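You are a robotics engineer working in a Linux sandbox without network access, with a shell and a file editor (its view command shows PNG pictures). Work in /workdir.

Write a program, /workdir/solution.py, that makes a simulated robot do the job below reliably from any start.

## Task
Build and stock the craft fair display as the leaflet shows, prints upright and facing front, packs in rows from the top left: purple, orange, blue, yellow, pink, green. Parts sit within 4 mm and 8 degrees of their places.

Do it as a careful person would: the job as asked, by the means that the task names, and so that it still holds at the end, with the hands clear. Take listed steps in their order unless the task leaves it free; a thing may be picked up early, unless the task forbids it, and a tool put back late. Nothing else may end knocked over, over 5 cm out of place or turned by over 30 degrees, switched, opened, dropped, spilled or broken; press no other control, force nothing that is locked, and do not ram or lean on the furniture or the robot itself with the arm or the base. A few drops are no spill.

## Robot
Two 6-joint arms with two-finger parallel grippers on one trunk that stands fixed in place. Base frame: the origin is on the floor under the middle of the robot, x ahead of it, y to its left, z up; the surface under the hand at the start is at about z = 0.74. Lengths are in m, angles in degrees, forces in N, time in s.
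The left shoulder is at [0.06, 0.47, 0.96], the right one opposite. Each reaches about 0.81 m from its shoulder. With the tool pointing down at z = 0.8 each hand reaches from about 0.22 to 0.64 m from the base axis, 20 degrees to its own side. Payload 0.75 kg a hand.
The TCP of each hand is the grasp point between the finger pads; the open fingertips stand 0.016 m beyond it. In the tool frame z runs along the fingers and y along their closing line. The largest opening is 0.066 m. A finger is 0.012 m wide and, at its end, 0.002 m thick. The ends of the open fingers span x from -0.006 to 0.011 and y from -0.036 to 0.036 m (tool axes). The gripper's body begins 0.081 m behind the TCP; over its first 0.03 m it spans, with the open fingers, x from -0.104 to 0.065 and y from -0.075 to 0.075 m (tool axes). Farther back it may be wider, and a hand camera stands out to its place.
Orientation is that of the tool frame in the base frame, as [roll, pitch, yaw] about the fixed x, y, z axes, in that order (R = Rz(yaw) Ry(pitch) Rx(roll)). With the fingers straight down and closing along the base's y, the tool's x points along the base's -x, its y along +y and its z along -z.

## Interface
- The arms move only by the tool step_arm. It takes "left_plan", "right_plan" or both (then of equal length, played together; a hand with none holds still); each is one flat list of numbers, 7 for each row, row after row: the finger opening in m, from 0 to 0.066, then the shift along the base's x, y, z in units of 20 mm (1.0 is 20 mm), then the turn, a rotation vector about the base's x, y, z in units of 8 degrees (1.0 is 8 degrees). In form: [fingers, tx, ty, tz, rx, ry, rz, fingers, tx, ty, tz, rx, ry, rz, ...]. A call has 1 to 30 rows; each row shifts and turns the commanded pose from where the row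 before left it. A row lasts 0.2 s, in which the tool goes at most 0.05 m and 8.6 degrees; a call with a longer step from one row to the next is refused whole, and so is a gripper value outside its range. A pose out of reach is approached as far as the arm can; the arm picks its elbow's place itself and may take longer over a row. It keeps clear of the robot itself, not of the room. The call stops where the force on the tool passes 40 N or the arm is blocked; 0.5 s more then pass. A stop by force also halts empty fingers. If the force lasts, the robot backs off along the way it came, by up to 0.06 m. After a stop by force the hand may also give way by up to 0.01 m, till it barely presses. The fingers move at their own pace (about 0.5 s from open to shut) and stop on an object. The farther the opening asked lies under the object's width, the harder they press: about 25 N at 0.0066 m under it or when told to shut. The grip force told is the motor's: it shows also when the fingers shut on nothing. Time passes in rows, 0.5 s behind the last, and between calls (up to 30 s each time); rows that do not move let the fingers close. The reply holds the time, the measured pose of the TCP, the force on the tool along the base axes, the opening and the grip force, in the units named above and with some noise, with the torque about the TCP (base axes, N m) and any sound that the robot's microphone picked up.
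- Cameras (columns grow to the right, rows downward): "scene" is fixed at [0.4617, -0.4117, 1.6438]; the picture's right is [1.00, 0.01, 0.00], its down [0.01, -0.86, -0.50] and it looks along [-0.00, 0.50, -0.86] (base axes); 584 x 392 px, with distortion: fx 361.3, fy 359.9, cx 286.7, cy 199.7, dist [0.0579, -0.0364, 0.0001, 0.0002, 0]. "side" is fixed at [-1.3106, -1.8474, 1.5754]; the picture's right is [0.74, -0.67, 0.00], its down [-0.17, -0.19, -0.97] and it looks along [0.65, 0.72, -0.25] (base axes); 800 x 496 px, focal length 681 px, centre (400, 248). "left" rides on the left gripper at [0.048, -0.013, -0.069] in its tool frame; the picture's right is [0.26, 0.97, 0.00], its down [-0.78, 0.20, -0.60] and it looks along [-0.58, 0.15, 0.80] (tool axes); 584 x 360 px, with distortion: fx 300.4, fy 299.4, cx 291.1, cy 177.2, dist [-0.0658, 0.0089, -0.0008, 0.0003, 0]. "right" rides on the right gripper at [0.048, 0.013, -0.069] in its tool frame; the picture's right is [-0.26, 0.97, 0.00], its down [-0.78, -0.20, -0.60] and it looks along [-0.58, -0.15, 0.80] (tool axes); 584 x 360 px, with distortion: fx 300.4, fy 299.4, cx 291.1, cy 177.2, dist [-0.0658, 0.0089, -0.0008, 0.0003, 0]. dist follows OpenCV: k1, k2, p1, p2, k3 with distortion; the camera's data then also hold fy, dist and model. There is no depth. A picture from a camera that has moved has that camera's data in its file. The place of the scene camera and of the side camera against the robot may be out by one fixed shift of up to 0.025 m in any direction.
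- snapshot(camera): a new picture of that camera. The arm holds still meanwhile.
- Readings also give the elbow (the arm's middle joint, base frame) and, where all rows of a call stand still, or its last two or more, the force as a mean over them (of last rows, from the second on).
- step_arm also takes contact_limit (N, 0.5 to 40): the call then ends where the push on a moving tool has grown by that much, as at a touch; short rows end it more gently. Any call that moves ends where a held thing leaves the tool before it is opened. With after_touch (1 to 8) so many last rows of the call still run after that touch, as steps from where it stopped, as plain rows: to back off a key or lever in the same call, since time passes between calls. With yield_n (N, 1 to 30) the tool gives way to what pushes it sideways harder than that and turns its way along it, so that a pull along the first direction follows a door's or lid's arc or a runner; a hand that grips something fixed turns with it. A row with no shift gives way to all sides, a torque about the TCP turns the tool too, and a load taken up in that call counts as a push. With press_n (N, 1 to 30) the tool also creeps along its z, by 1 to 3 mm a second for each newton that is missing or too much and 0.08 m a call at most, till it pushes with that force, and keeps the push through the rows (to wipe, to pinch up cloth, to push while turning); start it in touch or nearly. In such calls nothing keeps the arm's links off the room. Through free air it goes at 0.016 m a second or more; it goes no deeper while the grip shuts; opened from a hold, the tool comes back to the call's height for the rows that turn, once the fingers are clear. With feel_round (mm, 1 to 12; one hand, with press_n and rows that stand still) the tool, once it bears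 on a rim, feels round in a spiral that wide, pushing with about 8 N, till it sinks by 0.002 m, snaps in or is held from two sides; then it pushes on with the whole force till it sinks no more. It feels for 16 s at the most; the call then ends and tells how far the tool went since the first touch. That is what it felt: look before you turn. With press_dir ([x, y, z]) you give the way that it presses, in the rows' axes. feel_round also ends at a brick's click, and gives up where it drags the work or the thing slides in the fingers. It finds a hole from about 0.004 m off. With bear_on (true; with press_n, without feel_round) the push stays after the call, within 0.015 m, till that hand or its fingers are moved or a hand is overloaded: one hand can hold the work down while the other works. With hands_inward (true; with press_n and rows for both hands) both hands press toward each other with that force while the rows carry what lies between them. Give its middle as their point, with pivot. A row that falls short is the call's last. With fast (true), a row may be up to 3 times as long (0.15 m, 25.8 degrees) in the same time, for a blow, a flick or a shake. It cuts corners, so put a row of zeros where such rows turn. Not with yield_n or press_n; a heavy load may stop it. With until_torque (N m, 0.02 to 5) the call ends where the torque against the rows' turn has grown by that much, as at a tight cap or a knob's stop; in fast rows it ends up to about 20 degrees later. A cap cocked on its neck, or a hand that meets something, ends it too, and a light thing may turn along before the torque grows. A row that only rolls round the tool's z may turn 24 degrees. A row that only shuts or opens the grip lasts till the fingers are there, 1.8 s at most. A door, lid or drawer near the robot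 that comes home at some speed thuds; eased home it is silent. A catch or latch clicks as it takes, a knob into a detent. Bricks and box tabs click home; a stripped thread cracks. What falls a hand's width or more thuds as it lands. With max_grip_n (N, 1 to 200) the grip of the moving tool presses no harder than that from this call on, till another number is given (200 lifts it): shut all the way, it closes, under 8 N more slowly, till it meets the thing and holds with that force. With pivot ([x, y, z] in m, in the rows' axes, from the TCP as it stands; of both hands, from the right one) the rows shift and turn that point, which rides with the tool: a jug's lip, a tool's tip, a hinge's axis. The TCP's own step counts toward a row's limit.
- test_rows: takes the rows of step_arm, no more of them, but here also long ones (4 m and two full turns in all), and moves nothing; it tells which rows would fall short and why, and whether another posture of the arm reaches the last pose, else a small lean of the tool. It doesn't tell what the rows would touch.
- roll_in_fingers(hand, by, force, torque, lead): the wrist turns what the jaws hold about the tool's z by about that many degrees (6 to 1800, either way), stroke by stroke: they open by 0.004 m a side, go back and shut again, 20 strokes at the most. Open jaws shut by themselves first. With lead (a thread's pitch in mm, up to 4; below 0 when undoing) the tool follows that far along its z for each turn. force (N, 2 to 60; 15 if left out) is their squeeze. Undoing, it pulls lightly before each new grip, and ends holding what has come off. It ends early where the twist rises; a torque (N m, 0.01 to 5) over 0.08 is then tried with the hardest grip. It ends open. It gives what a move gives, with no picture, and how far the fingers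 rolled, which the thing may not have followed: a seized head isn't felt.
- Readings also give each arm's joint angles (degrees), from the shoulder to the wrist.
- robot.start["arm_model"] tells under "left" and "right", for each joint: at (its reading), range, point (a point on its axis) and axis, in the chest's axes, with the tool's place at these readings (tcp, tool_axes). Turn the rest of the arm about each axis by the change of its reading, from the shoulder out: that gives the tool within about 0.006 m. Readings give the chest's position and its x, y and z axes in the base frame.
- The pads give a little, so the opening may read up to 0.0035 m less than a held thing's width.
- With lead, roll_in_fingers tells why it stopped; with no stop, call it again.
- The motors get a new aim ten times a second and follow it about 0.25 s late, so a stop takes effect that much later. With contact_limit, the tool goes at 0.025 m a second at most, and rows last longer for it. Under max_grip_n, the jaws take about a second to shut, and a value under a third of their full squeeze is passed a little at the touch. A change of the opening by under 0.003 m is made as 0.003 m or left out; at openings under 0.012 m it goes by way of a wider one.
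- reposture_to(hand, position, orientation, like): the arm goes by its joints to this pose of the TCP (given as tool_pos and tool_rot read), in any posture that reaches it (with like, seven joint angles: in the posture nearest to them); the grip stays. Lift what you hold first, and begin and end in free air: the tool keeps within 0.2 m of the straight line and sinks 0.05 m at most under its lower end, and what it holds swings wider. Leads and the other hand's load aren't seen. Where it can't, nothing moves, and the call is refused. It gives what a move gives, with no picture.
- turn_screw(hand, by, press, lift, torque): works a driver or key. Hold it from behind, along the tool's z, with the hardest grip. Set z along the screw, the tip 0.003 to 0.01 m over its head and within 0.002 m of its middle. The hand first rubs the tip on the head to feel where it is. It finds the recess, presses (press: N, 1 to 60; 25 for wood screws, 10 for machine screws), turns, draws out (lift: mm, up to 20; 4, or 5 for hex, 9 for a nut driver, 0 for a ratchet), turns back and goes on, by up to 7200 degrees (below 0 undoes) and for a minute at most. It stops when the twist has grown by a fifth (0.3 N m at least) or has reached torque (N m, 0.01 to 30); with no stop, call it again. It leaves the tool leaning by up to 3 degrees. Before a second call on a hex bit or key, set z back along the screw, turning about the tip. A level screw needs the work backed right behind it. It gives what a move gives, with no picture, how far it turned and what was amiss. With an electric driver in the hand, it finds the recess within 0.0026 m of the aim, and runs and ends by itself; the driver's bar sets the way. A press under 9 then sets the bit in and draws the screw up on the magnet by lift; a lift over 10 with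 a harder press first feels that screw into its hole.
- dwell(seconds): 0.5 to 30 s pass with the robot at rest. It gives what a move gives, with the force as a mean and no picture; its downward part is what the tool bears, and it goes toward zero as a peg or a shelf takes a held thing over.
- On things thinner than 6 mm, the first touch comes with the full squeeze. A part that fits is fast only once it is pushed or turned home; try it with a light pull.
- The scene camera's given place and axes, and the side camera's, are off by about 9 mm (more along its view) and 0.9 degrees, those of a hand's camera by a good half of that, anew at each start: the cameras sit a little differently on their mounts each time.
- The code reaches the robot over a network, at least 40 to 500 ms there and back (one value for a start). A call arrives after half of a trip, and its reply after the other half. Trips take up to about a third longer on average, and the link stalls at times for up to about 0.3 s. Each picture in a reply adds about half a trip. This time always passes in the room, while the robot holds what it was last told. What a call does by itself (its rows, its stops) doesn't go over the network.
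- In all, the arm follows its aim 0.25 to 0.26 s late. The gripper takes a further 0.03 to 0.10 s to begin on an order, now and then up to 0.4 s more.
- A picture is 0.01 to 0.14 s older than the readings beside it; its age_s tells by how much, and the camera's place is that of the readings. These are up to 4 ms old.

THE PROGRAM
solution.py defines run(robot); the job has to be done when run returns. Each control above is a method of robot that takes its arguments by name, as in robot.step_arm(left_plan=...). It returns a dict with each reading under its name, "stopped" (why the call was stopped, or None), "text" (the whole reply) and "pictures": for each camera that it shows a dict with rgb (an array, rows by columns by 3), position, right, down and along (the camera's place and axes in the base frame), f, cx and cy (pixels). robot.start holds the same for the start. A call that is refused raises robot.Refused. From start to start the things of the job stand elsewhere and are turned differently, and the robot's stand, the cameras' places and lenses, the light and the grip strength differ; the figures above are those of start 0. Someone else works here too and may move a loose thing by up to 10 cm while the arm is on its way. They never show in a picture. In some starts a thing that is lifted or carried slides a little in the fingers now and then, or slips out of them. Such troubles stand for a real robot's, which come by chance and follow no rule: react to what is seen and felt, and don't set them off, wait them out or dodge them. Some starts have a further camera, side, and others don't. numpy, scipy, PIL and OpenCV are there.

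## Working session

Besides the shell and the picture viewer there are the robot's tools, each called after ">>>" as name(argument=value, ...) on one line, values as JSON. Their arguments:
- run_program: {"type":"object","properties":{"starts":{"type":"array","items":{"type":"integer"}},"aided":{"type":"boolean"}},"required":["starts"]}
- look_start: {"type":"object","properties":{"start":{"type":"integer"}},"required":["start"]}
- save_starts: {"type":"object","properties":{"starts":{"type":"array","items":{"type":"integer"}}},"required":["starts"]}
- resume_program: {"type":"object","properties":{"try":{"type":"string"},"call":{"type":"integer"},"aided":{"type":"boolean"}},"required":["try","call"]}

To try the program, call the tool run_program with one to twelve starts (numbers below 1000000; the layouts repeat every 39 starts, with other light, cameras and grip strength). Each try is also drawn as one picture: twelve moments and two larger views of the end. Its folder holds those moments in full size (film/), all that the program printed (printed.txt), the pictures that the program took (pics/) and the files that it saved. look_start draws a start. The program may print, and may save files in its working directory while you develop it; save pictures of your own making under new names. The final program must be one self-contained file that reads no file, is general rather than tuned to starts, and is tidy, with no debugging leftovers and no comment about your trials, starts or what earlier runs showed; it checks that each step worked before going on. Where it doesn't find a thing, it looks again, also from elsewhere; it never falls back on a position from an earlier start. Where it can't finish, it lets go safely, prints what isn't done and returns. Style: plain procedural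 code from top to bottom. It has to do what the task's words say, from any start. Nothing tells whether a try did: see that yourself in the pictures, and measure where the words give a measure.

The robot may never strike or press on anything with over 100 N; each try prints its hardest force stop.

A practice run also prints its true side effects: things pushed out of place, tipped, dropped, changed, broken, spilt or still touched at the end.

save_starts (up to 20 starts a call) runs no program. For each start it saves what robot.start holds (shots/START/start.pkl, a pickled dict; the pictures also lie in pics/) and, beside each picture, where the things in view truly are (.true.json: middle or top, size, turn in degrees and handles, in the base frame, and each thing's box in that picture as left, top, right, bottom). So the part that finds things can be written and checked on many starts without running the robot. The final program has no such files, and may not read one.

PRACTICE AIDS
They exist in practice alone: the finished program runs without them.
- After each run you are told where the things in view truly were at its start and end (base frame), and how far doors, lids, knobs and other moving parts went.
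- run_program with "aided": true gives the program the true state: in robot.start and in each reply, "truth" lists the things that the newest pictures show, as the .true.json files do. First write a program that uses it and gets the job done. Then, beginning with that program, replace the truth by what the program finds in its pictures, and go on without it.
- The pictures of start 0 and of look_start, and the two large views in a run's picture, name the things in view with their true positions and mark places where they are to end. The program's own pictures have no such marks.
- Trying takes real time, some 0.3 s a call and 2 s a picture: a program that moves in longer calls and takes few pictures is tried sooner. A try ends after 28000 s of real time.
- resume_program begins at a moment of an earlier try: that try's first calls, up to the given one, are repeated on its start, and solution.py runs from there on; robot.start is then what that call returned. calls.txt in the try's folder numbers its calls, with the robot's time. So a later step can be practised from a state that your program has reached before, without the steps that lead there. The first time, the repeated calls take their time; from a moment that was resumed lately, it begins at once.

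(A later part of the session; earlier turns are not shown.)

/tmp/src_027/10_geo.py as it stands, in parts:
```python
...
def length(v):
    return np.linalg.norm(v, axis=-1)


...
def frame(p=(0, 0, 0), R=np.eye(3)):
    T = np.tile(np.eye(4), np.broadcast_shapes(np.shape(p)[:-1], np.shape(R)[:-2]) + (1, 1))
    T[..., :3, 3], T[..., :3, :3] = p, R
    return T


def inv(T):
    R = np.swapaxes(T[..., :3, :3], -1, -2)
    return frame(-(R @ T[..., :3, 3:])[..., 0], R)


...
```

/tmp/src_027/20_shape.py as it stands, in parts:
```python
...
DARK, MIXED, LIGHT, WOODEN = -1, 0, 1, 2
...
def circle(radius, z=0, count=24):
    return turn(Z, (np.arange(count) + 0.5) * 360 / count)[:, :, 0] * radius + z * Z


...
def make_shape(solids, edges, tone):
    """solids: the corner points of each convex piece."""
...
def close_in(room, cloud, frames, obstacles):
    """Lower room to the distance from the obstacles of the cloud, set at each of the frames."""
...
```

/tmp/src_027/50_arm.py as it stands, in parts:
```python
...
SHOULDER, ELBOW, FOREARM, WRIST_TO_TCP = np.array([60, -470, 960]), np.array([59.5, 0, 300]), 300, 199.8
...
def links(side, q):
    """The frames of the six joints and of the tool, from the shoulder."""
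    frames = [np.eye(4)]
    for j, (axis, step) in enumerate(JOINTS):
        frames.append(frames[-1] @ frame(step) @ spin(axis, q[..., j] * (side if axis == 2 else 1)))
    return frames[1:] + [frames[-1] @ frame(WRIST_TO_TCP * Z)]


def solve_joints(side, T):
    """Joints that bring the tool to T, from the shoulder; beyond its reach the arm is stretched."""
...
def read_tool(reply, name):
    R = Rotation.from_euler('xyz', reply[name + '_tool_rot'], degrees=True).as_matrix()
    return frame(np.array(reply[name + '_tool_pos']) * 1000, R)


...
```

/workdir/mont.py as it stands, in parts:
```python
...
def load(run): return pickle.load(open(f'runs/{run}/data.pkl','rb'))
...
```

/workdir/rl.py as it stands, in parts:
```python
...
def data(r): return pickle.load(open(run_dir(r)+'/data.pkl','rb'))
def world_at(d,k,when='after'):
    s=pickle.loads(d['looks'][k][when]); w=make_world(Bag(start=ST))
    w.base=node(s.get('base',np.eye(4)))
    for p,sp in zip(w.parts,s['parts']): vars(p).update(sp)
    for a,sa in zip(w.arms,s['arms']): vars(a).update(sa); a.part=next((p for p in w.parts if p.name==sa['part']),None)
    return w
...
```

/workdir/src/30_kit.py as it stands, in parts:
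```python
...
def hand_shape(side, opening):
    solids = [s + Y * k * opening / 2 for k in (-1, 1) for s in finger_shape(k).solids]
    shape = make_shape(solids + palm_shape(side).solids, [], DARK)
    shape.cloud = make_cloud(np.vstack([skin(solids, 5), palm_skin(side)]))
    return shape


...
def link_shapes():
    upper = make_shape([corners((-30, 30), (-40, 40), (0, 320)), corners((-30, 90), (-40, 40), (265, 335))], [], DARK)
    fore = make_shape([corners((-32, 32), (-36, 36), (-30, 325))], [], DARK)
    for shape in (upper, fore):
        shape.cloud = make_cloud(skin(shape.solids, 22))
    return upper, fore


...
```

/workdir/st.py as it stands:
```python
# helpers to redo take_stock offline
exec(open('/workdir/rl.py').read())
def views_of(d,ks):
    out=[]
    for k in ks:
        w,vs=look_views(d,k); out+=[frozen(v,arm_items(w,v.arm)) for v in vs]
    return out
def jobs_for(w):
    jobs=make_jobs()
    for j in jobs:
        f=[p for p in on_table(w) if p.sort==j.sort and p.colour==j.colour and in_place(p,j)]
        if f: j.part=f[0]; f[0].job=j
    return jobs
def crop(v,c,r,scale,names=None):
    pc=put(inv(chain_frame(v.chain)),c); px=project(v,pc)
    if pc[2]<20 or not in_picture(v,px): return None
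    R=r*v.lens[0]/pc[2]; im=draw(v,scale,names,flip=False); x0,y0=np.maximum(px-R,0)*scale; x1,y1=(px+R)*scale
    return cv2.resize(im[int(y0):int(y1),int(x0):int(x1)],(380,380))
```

```bash
cd /workdir && cut -c1-220 runs/029_start117/log.txt | tail -40
```

```text
   4.3     play n1 r 10 at [ 481.  -379.3 1172.6] miss [-1.3  0.9  9.7] dq [-0.34 -0.39 -1.09  1.5   0.69 -1.52] w 66.0 F [4.7 1.  3.4]
   5.7     play n4 l 2 at [ 483.5  380.4 1161.7] miss [ 1.2  0.2 -1.2] dq [-0.41  0.29 -0.14  1.08  0.06 -1.15] w 35.9 F [0.2 0.2 1.8]
   5.7     play n4 r 2 at [ 484.6 -381.2 1160.1] miss [ 2.3 -1.  -2.8] dq [-0.09  0.38  0.12 -0.29 -0.41  0.21] w 35.9 F [-0.1 -0.8  1.8]
  12.1     play n8 l 18 at [-132.4  307.1  290.7] miss [-3.1 -0.2 -2.9] dq [ 0.28 -0.38  0.46 -0.88 -0.24  0.54] w 66.0 F [5.2 0.7 0.9]
  12.1     play n8 r 19 at [ -11.4 -417.6  291.2] miss [ 0.7 -0.   0.9] dq [-0.02  0.11 -0.29  0.03  0.18 -0.31] w 66.0 F [-4.6  0.7 -0.1]
  12.1   look#0 n9 0.3s known 0.86/374 l [13.4 10.1  1.8  1.   1.2  1.8]
  12.1   look#1 n10 0.4s known 0.92/529 r [  1.4   7.8 -20.6  -3.7   2.5  -1.3]
  15.6     play n11 l 5 at [-43.9 328.1 269.9] miss [ 0.6 -0.6  1.1] dq [ 0.14  0.   -0.24 -0.1   0.06  0.3 ] w 66.0 F [-4.8 -1.5 -1.1]
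  15.6     play n11 r 7 at [ -65.  -322.8  372.8] miss [-0.8 -0.9  0.7] dq [-0.19 -0.29  0.4   0.35 -0.07 -0.18] w 66.0 F [ 1.1 -0.1 -1.7]
  15.6   look#2 n12 0.3s known 0.79/348 l [-2.5  0.  -1.2 -0.3 -0.2 -0.2]
  15.6   look#3 n13 0.4s known 0.89/685 r [ 1.9 -1.2 -1.4  0.   0.4 -0.3]
  20.8     play n14 l 10 at [-36.9 270.3 237.7] miss [-0.4 -0.4 -1.1] dq [ 0.03  0.26 -0.09  0.06  0.24  0.34] w 66.0 F [-6.4  0.6 -0.8]
  20.8     play n14 r 15 at [-159.5 -298.6  230.6] miss [ 0.5  1.1 -0.5] dq [ 0.17  0.37 -0.43 -0.18  0.25  0.36] w 66.0 F [-1.6 -1.2  1.3]
  20.8   look#4 n15 0.2s known 0.87/331 l [-0.5 -0.4 -0.3  0.1 -0.1 -0.2]
  20.8   look#5 n16 0.4s known 0.89/896 r [ 0.3  1.1  0.4 -0.  -0.   0. ]
  25.1     play n17 l 10 at [-126.7  354.8  239.2] miss [ 0.   0.8 -0.3] dq [-0.13  0.21 -0.14 -0.04  0.22 -0.04] w 66.0 F [ 6.8 -0.7  0.1]
  25.1     play n17 r 7 at [-126.4 -193.7  241.5] miss [-0.4 -0.7  0.5] dq [-0.05 -0.17  0.2   0.07  0.03  0.17] w 66.0 F [-6.  -7.4 -3. ]
  25.1   look#6 n18 0.2s known 0.96/322 l [ 0.3  0.1 -0.   0.   0.1  0.1]
  25.1   look#7 n19 0.4s known 0.90/837 r [-0.   0.4 -0.5 -0.  -0.1 -0. ]
  25.1 TAKE_STOCK
  61.3     play n20 l 25 at [ -3.9 268.4 217.8] miss [-0.3 -1.5 -2.4] dq [ 0.22  0.36  0.07 -0.14  0.    0.53] w 66.0 F [-1.1  0.4  2. ]
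  61.3     play n20 r 10 at [-114.7 -391.6  216.1] miss [ 0.5  1.2 -1. ] dq [-0.02  0.26 -0.36  0.25  0.03  0.04] w 66.0 F [ 4.5  3.7 -1.8]
  61.3   look#8 n21 0.2s known 0.73/193 l [-0.6  0.4  0.6 -0.2 -0.3  0. ]
  61.3   look#9 n22 0.2s known 0.95/374 r [ 0.9  0.5  0.5 -0.2  0.1 -0.2]
  68.2     play n23 l 11 at [ 14.1 274.5 256. ] miss [0.1 1.1 1.3] dq [-0.13 -0.39  0.3  -0.06 -0.36 -0.06] w 66.0 F [-4.4  3.6  0.3]
  68.2     play n23 r 21 at [  37.4 -429.5  265.8] miss [-0.9  1.7 -1.2] dq [ 0.29 -0.09  0.24 -0.23 -0.25 -0.33] w 66.0 F [ 5.3  0.5 -1.7]
  68.2   look#10 n24 0.2s known 0.71/177 l [ 0.2 -0.3  0.4 -0.   0.   0. ]
  68.2   look#11 n25 0.2s known 0.90/466 r [-0.5  0.5 -0.1  0.1  0.   0. ]
  86.1     play n26 l 8 at [-63.5  84.6 312.6] miss [-0.6  0.2 -0.4] dq [ 0.02 -0.19  0.27  0.22 -0.13 -0.07] w 66.0 F [-4.   6.8 -1.8]
  86.1     play n26 r 12 at [-266.3 -520.3  226. ] miss [ 0.1 -0.2 -2.5] dq [ 0.11  0.41  0.15 -0.13 -0.55 -0.16] w 66.0 F [ 3.9 -2.3 -1.9]
  86.1   look#12 n27 0.2s known 0.86/278 l [ 0.4 -0.1  0.1  0.1 -0.2 -0. ]
  86.1   look#13 n28 0.2s known 0.91/602 r [-0.1  0.1  0.6 -0.2 -0.2 -0.1]
  90.8   TEXT right hand out of reach, approached as far as the arm can: row 8 (row 8: the arm would meet the robot's body; short by 0.004 m and 1.0 degrees)
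  90.8     play n29 l 6 at [  2.3 101.2 212.7] miss [ 1.1  0.4 -0.5] dq [-0.09  0.09  0.04 -0.21 -0.16  0.11] w 66.0 F [-2.   1.5  1.1]
  90.8     play n29 r 9 at [-309.9 -452.1  263.7] miss [ 3.2 -0.7 -3.9] dq [ 0.87  0.58  0.2  -0.03 -1.86 -0.94] w 66.0 F [ 2.9 -2.2  0.4]
  90.8 GET_CLEAR  real 347
  96.8     play n30 l 26 at [-129.6  298.5  340.2] miss [-0.5  0.5 -6.3] dq [-0.34 -0.66  1.89  0.41 -1.93 -1.66] w 66.0 F [ 5.1 -1.9  3.1]
  96.8     play n30 r 13 at [-132.9 -507.3  350.7] miss [-3.6 -1.3  2.3] dq [-0.31 -0.29 -0.23  0.32  1.12 -0.13] w 66.0 F [-3.4 -1.  -2.3]
  96.8 left errors [-0.01  0.38 -0.33 -0.22 -0.12  0.02 -0.61 -0.05 -0.41  1.51  1.26 -2.56  0.    0.   -0.02  0.4  -0.04  0.  ] mount [ 0.83  1.51 -4.61  0.19  0.32  0.04] board [493.54 106.7  750.34   0.07  -0.09   0.1
  96.8 right errors [-0.32  0.36 -0.52  0.14 -0.19 -0.02 -0.27 -0.21  0.24  4.4  -0.49 -2.42  0.    0.01 -0.08 -0.02 -0.13  0.  ] mount [-0.84 -4.85 -3.94  0.28 -0.09 -0.18] board [484.87 116.54 746.33  -0.14  -0.01   1.
```

```bash
cd /workdir && grep -A75 -m1 "DO_JOB top shelf" runs/029_start112/log.txt | cut -c1-200
```

```text
 228.4 DO_JOB top shelf real 714
 228.4 PICK_UP shelf 3 left cost 24.7 lean0 sink0 w20 p[ 0  0 15] a[ 0.    0.5  -0.87] c[0.   0.87 0.5 ] real 715
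 235.8     play n114 l 19 at [-164.3  406.5   63.2] miss [ 1.2 -0.8 -1.2] dq [ 0.15  0.52 -0.5   0.02  0.3  -0.11] w 66.0 F [ 6.2  1.2 -3.7]
 235.8   look#23 n115 0.4s known 0.98/66 l [ 0.2 -0.2  0.2  0.1  0.1 -0.1]
 235.8        shelf 3 loose 0.95/227 at [-179.7  377.2    0.4    2.3    0.4  157.3] moved [ 0.8  0.2  0.3  0.6 -1.2 -0. ] [  0. -44. -44. -44.]
 238.1     play n116 l 3 at [-170.   396.5   44.4] miss [ 0.2 -0.3  0. ] dq [ 0.01  0.14 -0.16  0.05  0.23 -0.05] w 31.9 F [0.8 0.2 2.3]
 239.7     play n117 l 4 at [-175.9  384.8   21.2] miss [ 0.2  0.4 -0. ] dq [ 0.1  -0.07 -0.02 -0.32 -0.12  0.27] w 31.9 F [ 1.8 -0.1  3. ]
 241.2     play n118 l 2 at [-175.9  384.1   21. ] miss [ 0.1 -0.7 -0.2] dq [-0.01  0.08  0.03  0.32 -0.   -0.33] w 19.2 F [1.  0.5 3.5]
 242.6     play n119 l 3 at [-177.   383.8   43.4] miss [-1.1 -0.3 -1.5] dq [ 0.03  0.3  -0.   -0.06  0.06  0.38] w 19.2 F [ 2.9  0.4 -4.5]
 242.6 PUT_IN left lean0 sink0 w20 p[ 0  0 15] a[ 0.    0.5  -0.87] c[0.   0.87 0.5 ] to [28.  0. 69.] real 743
 254.0     play n121 l 24 at [  2.5   6.  146.7] miss [-0.4 -1.3  3.6] dq [ 0.07  0.07 -0.77  0.07  0.62  0.05] w 19.1 F [-9.3  4.5 -0.9]
 254.0     play n121 r 46 at [-100.5  -66.1  120. ] miss [-0.9  0.9 -1.7] dq [-0.04  0.07 -0.4   0.97 -0.08 -0.67] w 65.8 F [0.4 0.9 2.7]
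 254.0   look#24 n123 1.9s known 0.93/693 r [ 0.1  0.5 -0.6  0.  -0.1  0. ] l [ 0.5  0.2 -0.1  0.1 -0.  -0. ]
 254.0        shelf 3 held 0.93/280 at [  2.4  -2.3 122.7  -0.9  -0.9 179.8] moved [ 0.   0.6 -3.4 -0.7  0.5  0.1] slip [-1.5  0.   3.1  0.4 -0.6  0.2] [  0. -71. -71. -71.]
 254.0        side 2 placed 0.93/74 at [-0.4 85.   3.   0.1 -0.   0.3] moved [-0.1  0.2  0.   0.3 -0.3  0.4]
 254.0        side 1 placed 0.93/108 at [  0.4 -85.3   2.9   0.   -0.1   0.1] moved [ 0.   0.2 -0.3 -0.2 -0.2  0. ]
 258.0     play n124 l 4 at [ 29.8   8.6 122.1] miss [1.8 0.6 1. ] dq [-0.1   0.52 -1.23 -0.16  0.5   0.31] w 19.1 F [-11.5   6.4  -0.3]
 259.1     play n125 l 1 at [ 29.1   9.4 121.4] miss [1.1 1.4 1.2] dq [-0.14 -0.6   1.01  0.03 -0.61 -0.21] w 19.1 F [15.2 -8.6 -0.7]
 260.3     play n126 l 2 at [ 28.2   8.8 109.7] miss [ 0.1  0.8 -4.6] dq [-0.07  0.72 -0.64 -0.03  0.32 -0.02] w 19.1 F [-0.2  0.6  0.3]
 261.4     play n127 l 1 at [ 28.4   8.2 110.5] miss [0.4 0.3 2.2] dq [-0.02 -0.16 -0.12 -0.09  0.14  0.09] w 19.1 F [10.  -4.7 -3.7]
 263.1     play n128 l 4 at [29.1  7.2 99. ] miss [ 1.1 -0.8  2.7] dq [ 0.04 -0.3   0.15 -0.03 -0.39 -0.18] w 19.1 F [10.9 -4.7  8.8]
 264.3     play n129 l 2 at [29.   7.  99.1] miss [ 1.  -1.   7.8] dq [ 0.06 -0.59 -0.26 -0.16  0.17  0.11] w 19.1 F [-7.   3.6  8.2]
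 265.7     play n130 l 3 at [28.4  8.  99.6] miss [ 1.4 -0.9  8.3] dq [-0.05 -1.03  0.67  0.27 -0.51 -0.55] w 19.1 F [15.7 -9.2 -0.3]
 268.4     play n131 l 9 at [27.9  8.  99.4] miss [ 1.4 -1.   8.1] dq [-0.04 -0.93  0.51  0.27 -0.44 -0.69] w 19.1 F [-12.8   6.1   3.6]
 269.9     play n132 l 3 at [27.9  7.4 99.3] miss [ 1.6 -1.8  8.1] dq [ 0.02 -0.66 -0.03  0.21 -0.24 -0.5 ] w 19.1 F [ 4.2 -1.9  5.3]
 272.5     play n133 l 9 at [27.2  7.9 99.3] miss [ 1. -2.  8.] dq [ 0.1  -0.56 -0.28  0.01  0.02 -0.13] w 19.1 F [-11.8   7.    3.5]
 272.5   look#25 n135 2.0s known 0.90/737 r [ 0.  -0.1 -0.6  0.1 -0.1  0. ] l [-0.3  0.2 -0.3  0.1 -0.2 -0.1]
 272.5        shelf 3 held 0.98/363 at [ 27.3   0.1  72.8  -1.2   0.5 179.9] moved [ 0.1 -0.5 -2.3 -0.1  0.   0.2] slip [-2.7 -0.   5.1  0.4 -0.6  0.1] [  0. -90. -90. -90.]
 272.5        side 2 placed 0.83/48 at [-0.9 85.5  3.2  0.1  0.5 -0.1] moved [-0.5  0.5  0.2 -0.1  0.5 -0.4]
 272.5        side 1 placed 0.95/111 at [ -0.2 -84.9   2.8  -0.1  -0.2   0. ] moved [-0.6  0.4 -0.1 -0.1 -0.1 -0.1]
 276.6     play n136 l 4 at [ 28.5   7.7 142.4] miss [ 1.5 -0.6 12.4] dq [-0.03 -0.69 -0.83 -0.07  0.53  0.02] w 19.1 F [-4.   2.6 -3.3]
 276.6   look#26 n138 2.0s known 0.97/746 r [ 0.2 -0.1 -0.2  0.  -0.   0. ] l [-0.1 -0.2 -0.3  0.  -0.   0. ]
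 276.6        shelf 3 held 0.90/352 at [ 29.3  -0.5 116.1  -2.4   0.9 179.7] moved [-0.1 -0.3  0.2 -0.2 -0.2 -0. ] slip [-2.7  0.   5.1  0.2 -0.7  0. ] [   0. -103. -103. -103.]
 276.6        side 2 placed 0.92/88 at [-0.7 85.4  3.  -0.1  0.3 -0.2] moved [ 0.3 -0.  -0.2 -0.1 -0.2 -0.1]
 276.6        side 1 placed 0.92/126 at [ -0.2 -85.    2.9  -0.2  -0.2  -0. ] moved [-0.  -0.1  0.1 -0.1  0.  -0.1]
 280.3     play n139 l 2 at [ 26.6   8.2 120.9] miss [-1.1 -0.2 -2.7] dq [-0.   -0.23  1.01  0.33 -0.55 -0.33] w 19.1 F [-3.3  1.9  0.8]
 281.5     play n140 l 2 at [ 26.9   9.2 110.4] miss [-0.8  0.8 -6.2] dq [ 0.    0.9  -0.75 -0.17  0.55  0.07] w 19.1 F [-4.   3.   0.3]
 282.6     play n141 l 1 at [ 28.8   8.  113.2] miss [ 1.1 -0.4  2.6] dq [-0.01 -0.34  0.25  0.05 -0.4  -0.27] w 19.1 F [15.2 -9.1 -1.2]
 283.6     play n142 l 1 at [ 27.9   9.2 109.9] miss [0.2 0.7 0.2] dq [-0.04  0.1  -0.3  -0.13  0.3   0.48] w 19.1 F [-12.9   7.   -0.2]
 285.1     play n143 l 3 at [27.8  8.3 98.5] miss [ 0.1 -0.2 -0.1] dq [ 0.07  0.3  -0.66 -0.3   0.38  0.31] w 19.1 F [-5.8  3.4  2.9]
 286.4     play n144 l 2 at [28.9  7.4 98.7] miss [ 1.2 -1.1  5.1] dq [ 0.07  0.05 -1.04 -0.25  0.52  0.32] w 19.1 F [ 7.5 -4.1 10. ]
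 287.6     play n145 l 2 at [28.3  8.8 99.3] miss [ 1.7 -0.6  5.7] dq [-0.05 -0.45 -0.08  0.06 -0.15 -0.21] w 19.1 F [15.4 -8.  -0.5]
 290.3     play n146 l 9 at [27.3  9.1 98.9] miss [ 1.5 -0.2  5.3] dq [-0.09 -0.48  0.06  0.14 -0.13 -0.34] w 19.1 F [-12.2   6.4   2.6]
 291.5     play n147 l 2 at [27.2  8.7 99. ] miss [ 1.3 -0.2  5.4] dq [-0.07 -0.27 -0.41  0.05  0.26 -0.08] w 19.1 F [-11.8   7.8   3. ]
 294.2     play n148 l 9 at [27.5  8.7 98.7] miss [ 1.4 -0.1  5.1] dq [-0.   -0.68  0.45 -0.12 -0.44 -0.42] w 19.1 F [-12.9   6.3   3.5]
 294.2   look#27 n150 2.1s known 0.91/731 r [ 0.3 -0.2 -0.7 -0.1 -0.   0. ] l [ 0.3 -0.  -0.6  0.1 -0.   0. ]
 294.2        shelf 3 held 0.95/365 at [ 27.9   0.6  72.7  -1.6   0.2 180. ] moved [-0.1 -0.1  0.6 -0.1  0.2  0.2] slip [-2.7  0.   5.1  0.3 -0.7 -0. ] [   0. -112. -112. -112.]
 294.2        side 2 placed 0.90/48 at [-0.8 85.5  3.   0.3  0.2  0.2] moved [-0.1  0.1 -0.1  0.3 -0.1  0.3]
 294.2        side 1 placed 0.95/117 at [  0.1 -84.9   2.9   0.   -0.1   0.1] moved [0.4 0.1 0.  0.2 0.  0.1]
 298.3     play n151 l 4 at [ 28.5   7.9 132.1] miss [ 1.  -0.8  2.4] dq [-0.04  0.15 -0.64  0.17  0.15  0.29] w 19.1 F [-1.   0.1 -3.9]
 298.3   look#28 n153 1.8s known 0.95/782 r [ 0.1 -0.3 -0.4 -0.   0.   0. ] l [ 0.2 -0.1 -0.4  0.1 -0.   0. ]
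 298.3        shelf 3 held 0.87/366 at [  29.1   -0.4  106.     1.8   -0.7 -179.8] moved [-0.1 -0.   0.4 -0.   0.   0. ] slip [-2.7  0.   5.1  0.3 -0.8 -0. ] [   0. -118. -118. -118.]
 298.3        side 2 placed 0.90/78 at [-0.8 85.3  3.  -0.   0.2  0.3] moved [-0.1 -0.1 -0.  -0.3  0.   0.1]
 298.3        side 1 placed 0.95/110 at [  0.3 -85.    2.9  -0.3  -0.2   0. ] moved [ 0.2 -0.2  0.  -0.4 -0.1 -0.1]
 301.7     play n154 l 1 at [ 27.2   7.6 123.5] miss [-0.7 -0.9 -0.1] dq [ 0.11 -0.02  0.03 -0.04 -0.02  0.23] w 19.1 F [-11.6   7.   -0.8]
 302.9     play n155 l 2 at [ 28.1   9.7 111.9] miss [ 0.2  1.2 -4.6] dq [-0.07  0.3   0.22 -0.07 -0.2  -0.28] w 19.1 F [-7.3  4.5 -0.1]
 303.9     play n156 l 1 at [ 28.2   8.9 114. ] miss [0.4 0.4 3.5] dq [-0.02 -0.71  0.78 -0.06 -0.39 -0.24] w 19.1 F [16.6 -9.  -2.5]
 305.6     play n157 l 4 at [ 28.3   7.8 100.2] miss [ 0.4 -0.7  1.7] dq [ 0.09 -0.17  0.02 -0.18 -0.19  0.1 ] w 19.1 F [ 1.3 -0.7  2.2]
 306.8     play n158 l 2 at [28.9  7.3 98.8] miss [ 1.  -1.3  5.3] dq [ 0.07 -0.25 -0.44 -0.12  0.11 -0.12] w 19.1 F [ 7.  -3.8 10.6]
 308.1     play n159 l 2 at [27.7  7.7 99.8] miss [ 0.8 -1.9  6.2] dq [ 0.01  0.04 -1.11  0.25  0.61 -0.39] w 19.1 F [16.  -8.5 -0.3]
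 310.7     play n160 l 9 at [27.5  8.9 99.1] miss [ 0.6 -1.6  5.5] dq [ 0.06 -0.08 -0.8   0.05  0.45 -0.13] w 19.1 F [-3.2  2.3  3.8]
 312.0     play n161 l 2 at [28.6  8.2 99.2] miss [ 1.5 -2.1  5.6] dq [ 0.09 -0.23 -0.48  0.01 -0.11 -0.34] w 19.1 F [ 4.8 -3.   9.4]
 314.6     play n162 l 9 at [27.3 10.6 99.3] miss [ 1.1 -0.1  5.8] dq [-0.05 -0.37 -0.3  -0.03  0.27 -0.14] w 19.1 F [-11.1   4.8   3. ]
 314.6   look#29 n164 1.8s known 0.92/728 r [ 0.1 -0.2 -0.6 -0.  -0.1 -0. ] l [ 0.  -0.3 -0.3  0.2 -0.  -0. ]
 314.6        shelf 3 held 0.96/362 at [  27.7    2.6   73.     1.1   -0.1 -179.8] moved [-0.4 -0.2  0.3 -0.2  0.2  0.4] slip [-2.8  0.   5.   0.5 -0.9 -0.3] [   0. -123. -123. -123.]
 314.6        side 2 placed 0.93/44 at [-0.8 85.5  3.  -0.8  0.4  0.1] moved [ 0.1  0.1  0.  -0.8  0.2 -0.2]
 314.6        side 1 placed 0.94/113 at [  0.3 -84.9   3.   -0.9  -0.2   0. ] moved [-0.   0.1  0.1 -0.6  0.   0. ]
 318.6     play n165 l 4 at [ 27.7  11.9 129.7] miss [0.2 1.2 0.1] dq [-0.03 -0.52  0.94 -0.21 -0.48 -0.17] w 19.1 F [-0.3  0.1 -4.6]
 318.6   look#30 n167 2.1s known 0.95/785 r [ 0.1 -0.1 -0.5 -0.  -0.1  0. ] l [ 0.8 -0.5 -1.3  0.2  0.1  0. ]
 318.6        shelf 3 held 0.90/368 at [  28.4    3.8  104.2    1.1    0.2 -179.7] moved [-0.4  0.   1.1 -0.  -0.2  0. ] slip [-3.   0.1  5.5  0.2 -1.  -0.4] [   0. -126. -126. -126.]
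 318.6        side 2 placed 0.91/79 at [-0.9 85.8  3.  -0.1  0.2 -0.1] moved [-0.1  0.3  0.   0.7 -0.1 -0.2]
 318.6        side 1 placed 0.92/116 at [  0.1 -84.7   3.   -0.1  -0.2  -0. ] moved [-0.2  0.2 -0.   0.8 -0.1 -0.1]
 322.2     play n168 l 1 at [ 28.5   8.1 123.7] miss [ 0.7 -0.6 -0.3] dq [ 0.    1.04 -2.04 -0.1   1.05  0.48] w 19.1 F [-5.5  3.8  0.1]
 323.5     play n169 l 2 at [ 26.8   9.8 116. ] miss [-0.9  1.1 -1. ] dq [ 0.01 -0.47  1.05 -0.12 -0.34 -0.23] w 19.1 F [16.9 -8.8 -1.8]
 324.7     play n170 l 2 at [ 28.5   7.9 111.9] miss [ 0.7 -0.9  0.9] dq [ 0.04 -0.   -0.11  0.02 -0.22 -0.04] w 19.1 F [-9.8  4.9  0.8]
 325.8     play n171 l 1 at [ 26.1   9.2 104.6] miss [-1.7  0.5 -5.4] dq [-0.15  0.04  1.09  0.82 -0.48 -0.97] w 19.1 F [-5.   2.8  0.9]
```

```bash
cd /workdir && OMP_NUM_THREADS=1 python rl.py 029_start112 '[25,29]' 2 1.6; grep -A400 -m1 "DO_JOB top shelf" runs/029_start112/log.txt | grep -E "PUT_|PICK|SETB|shelf 3 (held|placed)" | cut -c1-130 | head -40
```

```text
 228.4 PICK_UP shelf 3 left cost 24.7 lean0 sink0 w20 p[ 0  0 15] a[ 0.    0.5  -0.87] c[0.   0.87 0.5 ] real 715
 242.6 PUT_IN left lean0 sink0 w20 p[ 0  0 15] a[ 0.    0.5  -0.87] c[0.   0.87 0.5 ] to [28.  0. 69.] real 743
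 254.0        shelf 3 held 0.93/280 at [  2.4  -2.3 122.7  -0.9  -0.9 179.8] moved [ 0.   0.6 -3.4 -0.7  0.5  0.1] slip [-1.5  0. 
 272.5        shelf 3 held 0.98/363 at [ 27.3   0.1  72.8  -1.2   0.5 179.9] moved [ 0.1 -0.5 -2.3 -0.1  0.   0.2] slip [-2.7 -0. 
 276.6        shelf 3 held 0.90/352 at [ 29.3  -0.5 116.1  -2.4   0.9 179.7] moved [-0.1 -0.3  0.2 -0.2 -0.2 -0. ] slip [-2.7  0. 
 294.2        shelf 3 held 0.95/365 at [ 27.9   0.6  72.7  -1.6   0.2 180. ] moved [-0.1 -0.1  0.6 -0.1  0.2  0.2] slip [-2.7  0. 
 298.3        shelf 3 held 0.87/366 at [  29.1   -0.4  106.     1.8   -0.7 -179.8] moved [-0.1 -0.   0.4 -0.   0.   0. ] slip [-2.
 314.6        shelf 3 held 0.96/362 at [  27.7    2.6   73.     1.1   -0.1 -179.8] moved [-0.4 -0.2  0.3 -0.2  0.2  0.4] slip [-2.
 318.6        shelf 3 held 0.90/368 at [  28.4    3.8  104.2    1.1    0.2 -179.7] moved [-0.4  0.   1.1 -0.  -0.2  0. ] slip [-3.
 337.7        shelf 3 held 0.95/365 at [ 27.5   1.9  73.3  -1.1   2.1 180. ] moved [-0.3  0.1  1.   1.2  0.2 -0. ] slip [-2.7  0. 
 341.8 SETBACK in put_in the shelf 3 does not go in
 341.8 SETBACK in do_job the shelf 3 does not go in
 344.0 PUT_IN left lean0 sink0 w20 p[ 0  0 21] a[ 0.    0.5  -0.87] c[0.   0.87 0.5 ] to [28.  0. 69.] real 1083
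 347.5        shelf 3 held 0.99/358 at [  0.8   2.  115.5   1.   -0.4 179.8] moved [ 0.   0.   0.2 -0.1 -0.1 -0. ] slip [-2.7  0.1
 356.6        shelf 3 held 0.93/339 at [  28.6   -0.3   71.2    1.3   -0.2 -179.8] moved [-0.  -0.2  0.5 -0.1  0.4  0.3] slip [-2.
 360.8        shelf 3 held 0.90/346 at [  29.2   -1.1  108.7    1.5   -0.5 -179.5] moved [ 0.3 -0.1 -0.2 -0.1  0.   0. ] slip [-2.
 377.2        shelf 3 held 0.92/338 at [ 28.2   1.1  71.8  -1.4  -1.6 179.8] moved [-0.2 -0.1  1.  -1.1  0.3 -0.2] slip [-2.6 -0. 
 381.5        shelf 3 held 0.96/347 at [ 28.7   0.9 106.6  -1.4  -1.5 179.8] moved [-0.  -0.3  0.  -0.1 -0.1  0. ] slip [-2.7  0. 
 399.2        shelf 3 held 0.92/337 at [ 28.4  -0.9  73.4  -1.2   0.3 179.7] moved [-0.3  0.1  0.5 -0.1  0.2  0.1] slip [-2.7 -0. 
 403.2        shelf 3 held 0.95/350 at [ 28.5   0.3 102.5  -1.2  -0.  179.6] moved [-0.3 -0.3  0.  -0.1  0.1 -0. ] slip [-2.7  0. 
 420.7        shelf 3 held 0.92/336 at [  28.5    2.5   73.8    1.4   -0.4 -180. ] moved [-0.3  0.1  0.5 -0.1  0.2  0.2] slip [-2.
 424.8 SETBACK in put_in the shelf 3 does not go in
 424.8 SETBACK in do_job the shelf 3 does not go in
 427.7 PUT_IN left lean0 sink0 w20 p[ 0  0 21] a[ 0.01  0.52 -0.86] c[-0.    0.86  0.52] to [28.  0. 69.] real 1376
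 430.0        shelf 3 held 0.88/348 at [  2.9   0.8 119.8   0.9  -0.3 179.8] moved [ 0.1  0.2 -0.  -0.1 -0.1 -0. ] slip [-2.8  0. 
 448.4        shelf 3 held 0.94/335 at [  27.6    3.3   73.7    1.2    0.  -179.9] moved [ 0.1 -0.1  0.5 -0.2 -0.1  0.1] slip [-2.
 452.6        shelf 3 held 0.84/334 at [  28.1    3.6  106.3    1.9    0.1 -179.6] moved [-0.1  0.2  0.  -0.1  0.1  0. ] slip [-2.
 470.9        shelf 3 held 0.95/337 at [  27.5    1.    74.3    1.4   -0.5 -179.8] moved [-0.  -0.1  0.5 -0.2 -0.1  0.6] slip [-2.
 475.2        shelf 3 held 0.86/335 at [  26.5    1.3  101.5    0.7   -0.3 -179.6] moved [-0.1  0.1  0.1 -0.1  0.  -0. ] slip [-2.
 491.7        shelf 3 held 0.95/333 at [  27.8    2.9   74.4    0.4    0.1 -179.7] moved [-0.1 -0.3  0.4 -0.4 -0.1  0.3] slip [-2.
 495.7        shelf 3 held 0.84/335 at [  27.8    4.   105.     0.7    0.3 -179.8] moved [-0.3  0.1  1.  -0.1 -0.1 -0.1] slip [-3.
 512.9        shelf 3 held 0.93/335 at [ 27.8  -0.4  74.7  -1.5   1.1 179.9] moved [0.1 0.  0.9 0.3 0.2 0.1] slip [-2.8  0.   4.9 
 516.9 SETBACK in put_in the shelf 3 does not go in
 516.9 SETBACK in do_job the shelf 3 does not go in
 519.5 PUT_BACK  real 1718
 519.5 PUT_IN left lean0 sink0 w20 p[ 0  0 21] a[ 0.01  0.52 -0.85] c[0.01 0.85 0.52] to [-155.  -99.    0.] real 1719
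 528.5        shelf 3 held 0.99/346 at [-157.6  -94.8   29.3    0.4    0.5 -179.9] moved [-0.3  0.1 -0.2 -0.1  0.1 -0.1] slip [-2.
 536.3        shelf 3 held 0.99/306 at [-154.6  -99.8    0.2   -1.    -0.2 -179.7] moved [-0.2  0.   0.1 -0.1 -0.8  0.1] slip [-2.
 557.2 PICK_UP shelf 3 right cost 31.8 lean0 sink0 w20 p[  0 -12  15] a[ 0.    0.26 -0.97] c[ 0.   -0.97 -0.26] real 1814
 579.0        shelf 3 held 0.96/189 at [ -69.2 -126.8  224.6   10.9    3.4  -19.1] moved [-1.   0.4  0.9  0.   0.4  0.1] slip [ 2.
```

View /workdir/v/m.png

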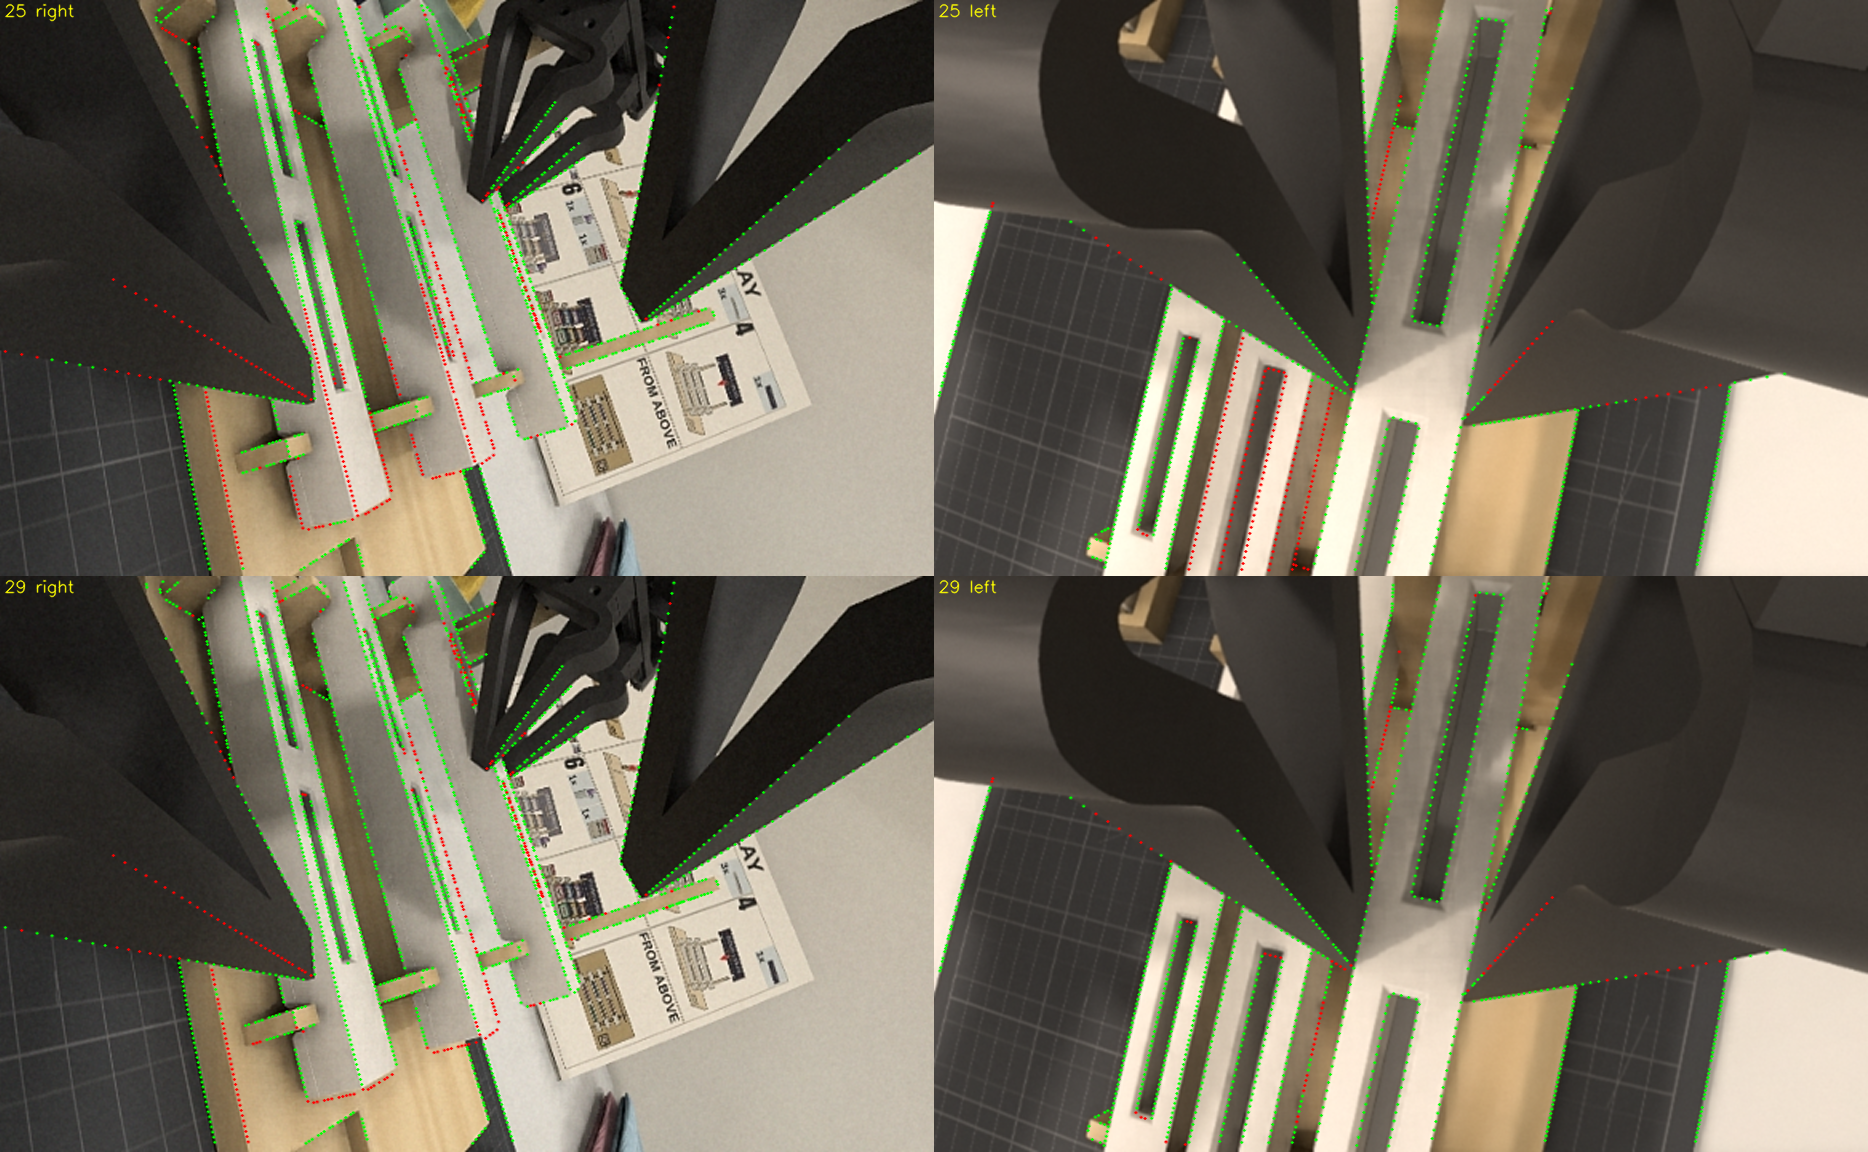

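```bash
cd /workdir && grep -l "out of reach" runs/*/log.txt | while read f; do grep -h "TEXT.*out of reach" $f | cut -c1-190 | sed "s|^|$(dirname $f | cut -c6-) |"; done | tail -20; cat > g6.py <<'E'
exec(open('rl.py').read().split("if __name__")[0])
col=make_shape([np.vstack([circle(55,-122,12),circle(55,40,12)])],[],DARK)
up=link_shapes()[0]; rows=[]
for r in sorted(glob.glob('runs/02[4-9]*')):
    try: d=pickle.load(open(r+'/data.pkl','rb'))
    except Exception: continue
    for name,kw,rep,_ in d['calls']:
        if name!='step_arm': continue
        for nm,side in (('left',-1),('right',1)):
            if nm+'_plan' not in kw: continue
            sh=frame(SHOULDER*[1,side,1]); T=inv(sh)@read_tool(rep,nm)
            if length(T[:3,3])>330: continue
            q=solve_joints(side,T); F=links(side,q); c=hand_shape(side,66).cloud
            a,b=np.full(1,300.),np.full(1,300.); close_in(a,c,T[None],[(col,np.eye(4))]); close_in(b,c,T[None],[(up,F[1])])
            rows.append((a[0],b[0],length(T[:3,3]),r[5:],nm,q.round(),(nm+' hand out of reach') in rep['text']))
for k in (0,1):
    for x in sorted(rows,key=lambda x:x[k])[:10]: print('%.0f %.0f %.0f'%x[:3],*x[3:])
    print()
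for x in rows:
    if x[-1]: print('%.0f %.0f %.0f'%x[:3],*x[3:])
print(len(rows))
E
OMP_NUM_THREADS=1 python g6.py
```

```text
016_start15  250.9   TEXT left hand out of reach, approached as far as the arm can: row 4 (row 4: joint 2 at its end (1 is at the shoulder); short by 0.003 m and 1.0 degrees)
020_start42  204.5   TEXT right hand out of reach, approached as far as the arm can: row 6 (row 6: the arm would meet the robot's body; short by 0.006 m and 3.0 degrees)
022_start43  233.9   TEXT right hand out of reach, approached as far as the arm can: row 1 (row 1: the arm is stretched; short by 0.022 m and 1.0 degrees)
022_start43  302.1   TEXT right hand out of reach, approached as far as the arm can: row 7 (row 7: joint 2 at its end (1 is at the shoulder); short by 0.012 m and 0.0 degrees)
025_start45  178.6   TEXT right hand out of reach, approached as far as the arm can: row 2 (row 2: the arm is stretched; short by 0.044 m and 6.0 degrees)
028_start70  518.5   TEXT right hand out of reach, approached as far as the arm can: row 18 (row 18: the arm would meet the robot's body; short by 0.006 m and 7.0 degrees)
029_start117   90.8   TEXT right hand out of reach, approached as far as the arm can: row 8 (row 8: the arm would meet the robot's body; short by 0.004 m and 1.0 degrees)
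-3 9 175 029_start117 right [-31. -49. 161.  57.  97.   9.] True
8 17 155 028_start70 right [104. -27. 159. -42.  79.   9.] True
22 24 167 029_start117 right [-43. -22. 155.  49.  92. -13.] False
23 47 178 027_start58 left [  6. -49. 160.  19.  49.  27.] False
24 56 286 028_start70 right [  89.  -32.  164. -112.   43.  -90.] False
43 81 226 027_start61 left [ 14. -51. 148.  39.  57.  57.] False
46 50 271 028_start70 left [-30. -47. 160.  78.  33. 105.] False
47 60 234 028_start63 left [-54. -44. 154.  65.  71.  59.] False
48 63 156 027_start61 left [ -4. -33. 137.  30.  98.  -8.] False
58 110 216 028_start65 left [  4. -42. 137.  30.  74.  47.] False

-3 9 175 029_start117 right [-31. -49. 161.  57.  97.   9.] True
8 17 155 028_start70 right [104. -27. 159. -42.  79.   9.] True
22 24 167 029_start117 right [-43. -22. 155.  49.  92. -13.] False
23 47 178 027_start58 left [  6. -49. 160.  19.  49.  27.] False
46 50 271 028_start70 left [-30. -47. 160.  78.  33. 105.] False
24 56 286 028_start70 right [  89.  -32.  164. -112.   43.  -90.] False
47 60 234 028_start63 left [-54. -44. 154.  65.  71.  59.] False
48 63 156 027_start61 left [ -4. -33. 137.  30.  98.  -8.] False
61 71 195 028_start70 right [ 78. -23. 147. -34.  67.  -7.] False
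67 75 279 026_start103 left [ -8. -41. 151.  57.  36.  99.] False

8 17 155 028_start70 right [104. -27. 159. -42.  79.   9.] True
-3 9 175 029_start117 right [-31. -49. 161.  57.  97.   9.] True
325
```

```bash
cd /workdir && grep -B42 -A22 -m1 "SETBACK in do_job the part is not found" runs/029_start121/log.txt | grep -v " play " | cut -c1-170; cat > g7.py <<'E'
exec(open('st.py').read())
d=data('029_start117')
for k in (8,12):
    w=world_at(d,k); print(k,[(p.name,p.state) for p in w.parts if p.state!='stored'])
E
OMP_NUM_THREADS=1 python g7.py
```

```text
 261.7   look#27 n129 0.3s known 0.93/914 r [ 0.3  1.3  0.2 -0.1  0.1  0. ]
 265.6   look#28 n131 0.2s known 0.90/411 l [ 0.6  0.1  0.4 -0.  -0.1  0. ]
 265.6        REFUTED sign stored 0.14/28
 265.6   look#29 n132 0.2s known 0.89/791 r [-0.2  1.1  0.1 -0.1 -0.1 -0. ]
 265.6   stock 5s [('sign', 'missing', None)]
 265.6         shelf 3 loose [128.1 388.1  -0.1] [  0.4   0.1 175.2]
 265.6         spray loose [-131.  -165.1   -0.8] [   0.2   -0.  -169.7]
 265.6 DO_JOB top shelf real 799
 265.6 PICK_UP shelf 3 left cost 7.2 lean0 sink0 w20 p[ 0  0 15] a[ 0.    0.26 -0.97] c[0.   0.97 0.26] real 799
 277.5   look#30 n134 0.5s known 0.61/122 l [ 0.2 -0.5  0.2 -0.  -0.  -0. ]
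 277.5        shelf 3 loose 0.93/206 at [127.9 388.1   0.    0.7   0.9 175.4] moved [ 0.3  0.1  0.1  0.5 -0.8  0.2] [  0. -71. -71. -71.]
 284.3 PUT_IN left lean0 sink0 w20 p[ 0  0 15] a[ 0.    0.26 -0.97] c[0.   0.97 0.26] to [28.  0. 69.] real 830
 284.3   SHORT left 0.7
 293.9   look#31 n142 1.7s known 0.98/608 r [ 0.1  1.2 -0.2 -0.   0.   0. ] l [-0.4  0.1  0.1 -0.1 -0.   0. ]
 293.9        shelf 3 held 0.95/283 at [  3.7   1.7 121.   -1.1  -0.8 179.9] moved [-0.  -0.5 -0.9 -0.6  0.4 -0.1] slip [ 0.1 -0.   0.2  0.5 -0.8  0.2] [  0. -90. -90. -9
 293.9        side 2 placed 1.00/9 at [ 0.3 85.7  2.8  0.2 -0.1 -0. ] moved [0. 0. 0. 0. 0. 0.]
 293.9        side 1 placed 0.85/84 at [  0.7 -84.9   3.    0.2  -0.3   0.1] moved [ 0.4 -0.2  0.3  0.3 -0.  -0.1]
 303.0   look#32 n149 1.9s known 0.93/698 r [ 0.4  0.8 -0.1 -0.   0.  -0. ] l [-0.5  0.  -0.3  0.  -0.   0. ]
 303.0        shelf 3 held 0.97/232 at [  28.7   -0.4   68.9    0.2    0.2 -179.9] moved [ 0.  -0.7 -0.1 -0.5  0.   0. ] slip [-0.1  0.   0.4  0.5 -1.3  0.2] [   0. -103.
 303.0        side 2 placed 0.92/25 at [ 0.2 85.5  2.7  0.7  0.2 -0.1] moved [-0.2 -0.2 -0.   0.5  0.3 -0. ]
 303.0        side 1 placed 0.74/89 at [  0.9 -85.    3.2   0.9  -0.3   0. ] moved [ 0.2 -0.1  0.1  0.7 -0.  -0.1]
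 308.4   look#33 n153 1.9s known 0.93/776 r [ 0.4  0.6 -0.  -0.1  0.1 -0. ] l [ 0.1  0.3 -0.1  0.  -0.   0. ]
 308.4        shelf 3 placed 0.97/254 at [28.7 -0.  69.  -0.  -0.3  0. ] moved [ 0.1  0.4  0.  -0.1 -0.2 -0. ] [   0. -112. -112. -112.]
 308.4        side 2 placed 0.79/43 at [ 0.6 85.4  2.6  0.  -0.3 -0.3] moved [ 0.4 -0.1 -0.1 -0.7 -0.5 -0.3]
 308.4        side 1 placed 0.76/89 at [  0.9 -85.3   3.5   0.3  -0.3   0. ] moved [ 0.  -0.3  0.3 -0.6  0.   0. ]
 308.4 DO_JOB sign real 898
 308.4 SETBACK in do_job the part is not found
 308.4 GET_CLEAR  real 898
 308.4 TAKE_STOCK
 314.2   look#34 n155 0.2s known 0.94/613 l [ 0.2  0.1 -0.1 -0.   0.1 -0. ]
 314.2   look#35 n156 0.3s known 0.88/864 r [ 0.1  1.1 -0.4 -0.1 -0.1  0. ]
 318.4   look#36 n158 0.3s known 0.93/747 l [ 0.3  0.1 -0.3  0.1 -0.   0. ]
 318.4   look#37 n159 0.3s known 0.91/1037 r [-0.4  0.9  0.4 -0.1  0.   0. ]
 323.7   look#38 n161 0.3s known 0.94/811 r [ 0.6  0.5  0.5 -0.1  0.1 -0. ]
 327.0   look#39 n163 0.3s known 0.96/752 r [ 0.6  0.6  0.3 -0.1 -0.  -0. ]
 327.0   stock 10s []
 327.0         spray loose [-131.2 -164.7    0.1] [  -0.     0.1 -169.1]
 327.0 DO_JOB sign real 948
 327.0 PICK_UP sign left cost 3.5 lean0 sink0 w4 p[ 0  0 40] a[ 0.   -0.71 -0.71] c[ 0.   -0.71  0.71] real 949
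 337.3   look#40 n165 0.2s known 0.99/222 l [ 0.3 -0.5  0.5 -0.   0.   0. ]
 337.3        sign stored 0.99/85 at [ 85.  309.9   2.   -0.1   0.    0. ] moved [-0.  -0.2 -0.   0.3  0.2  0.1]
8 [('shelf 1', 'loose'), ('shelf 2', 'loose'), ('shelf 3', 'missing'), ('spray', 'loose')]
12 [('shelf 1', 'loose'), ('shelf 2', 'loose'), ('shelf 3', 'missing'), ('spray', 'loose')]
```

```bash
cd /workdir && OMP_NUM_THREADS=1 python rl.py 029_start117 '[0,2,4,6,8,10]' 3 1.05
```

```text
(no output)
```

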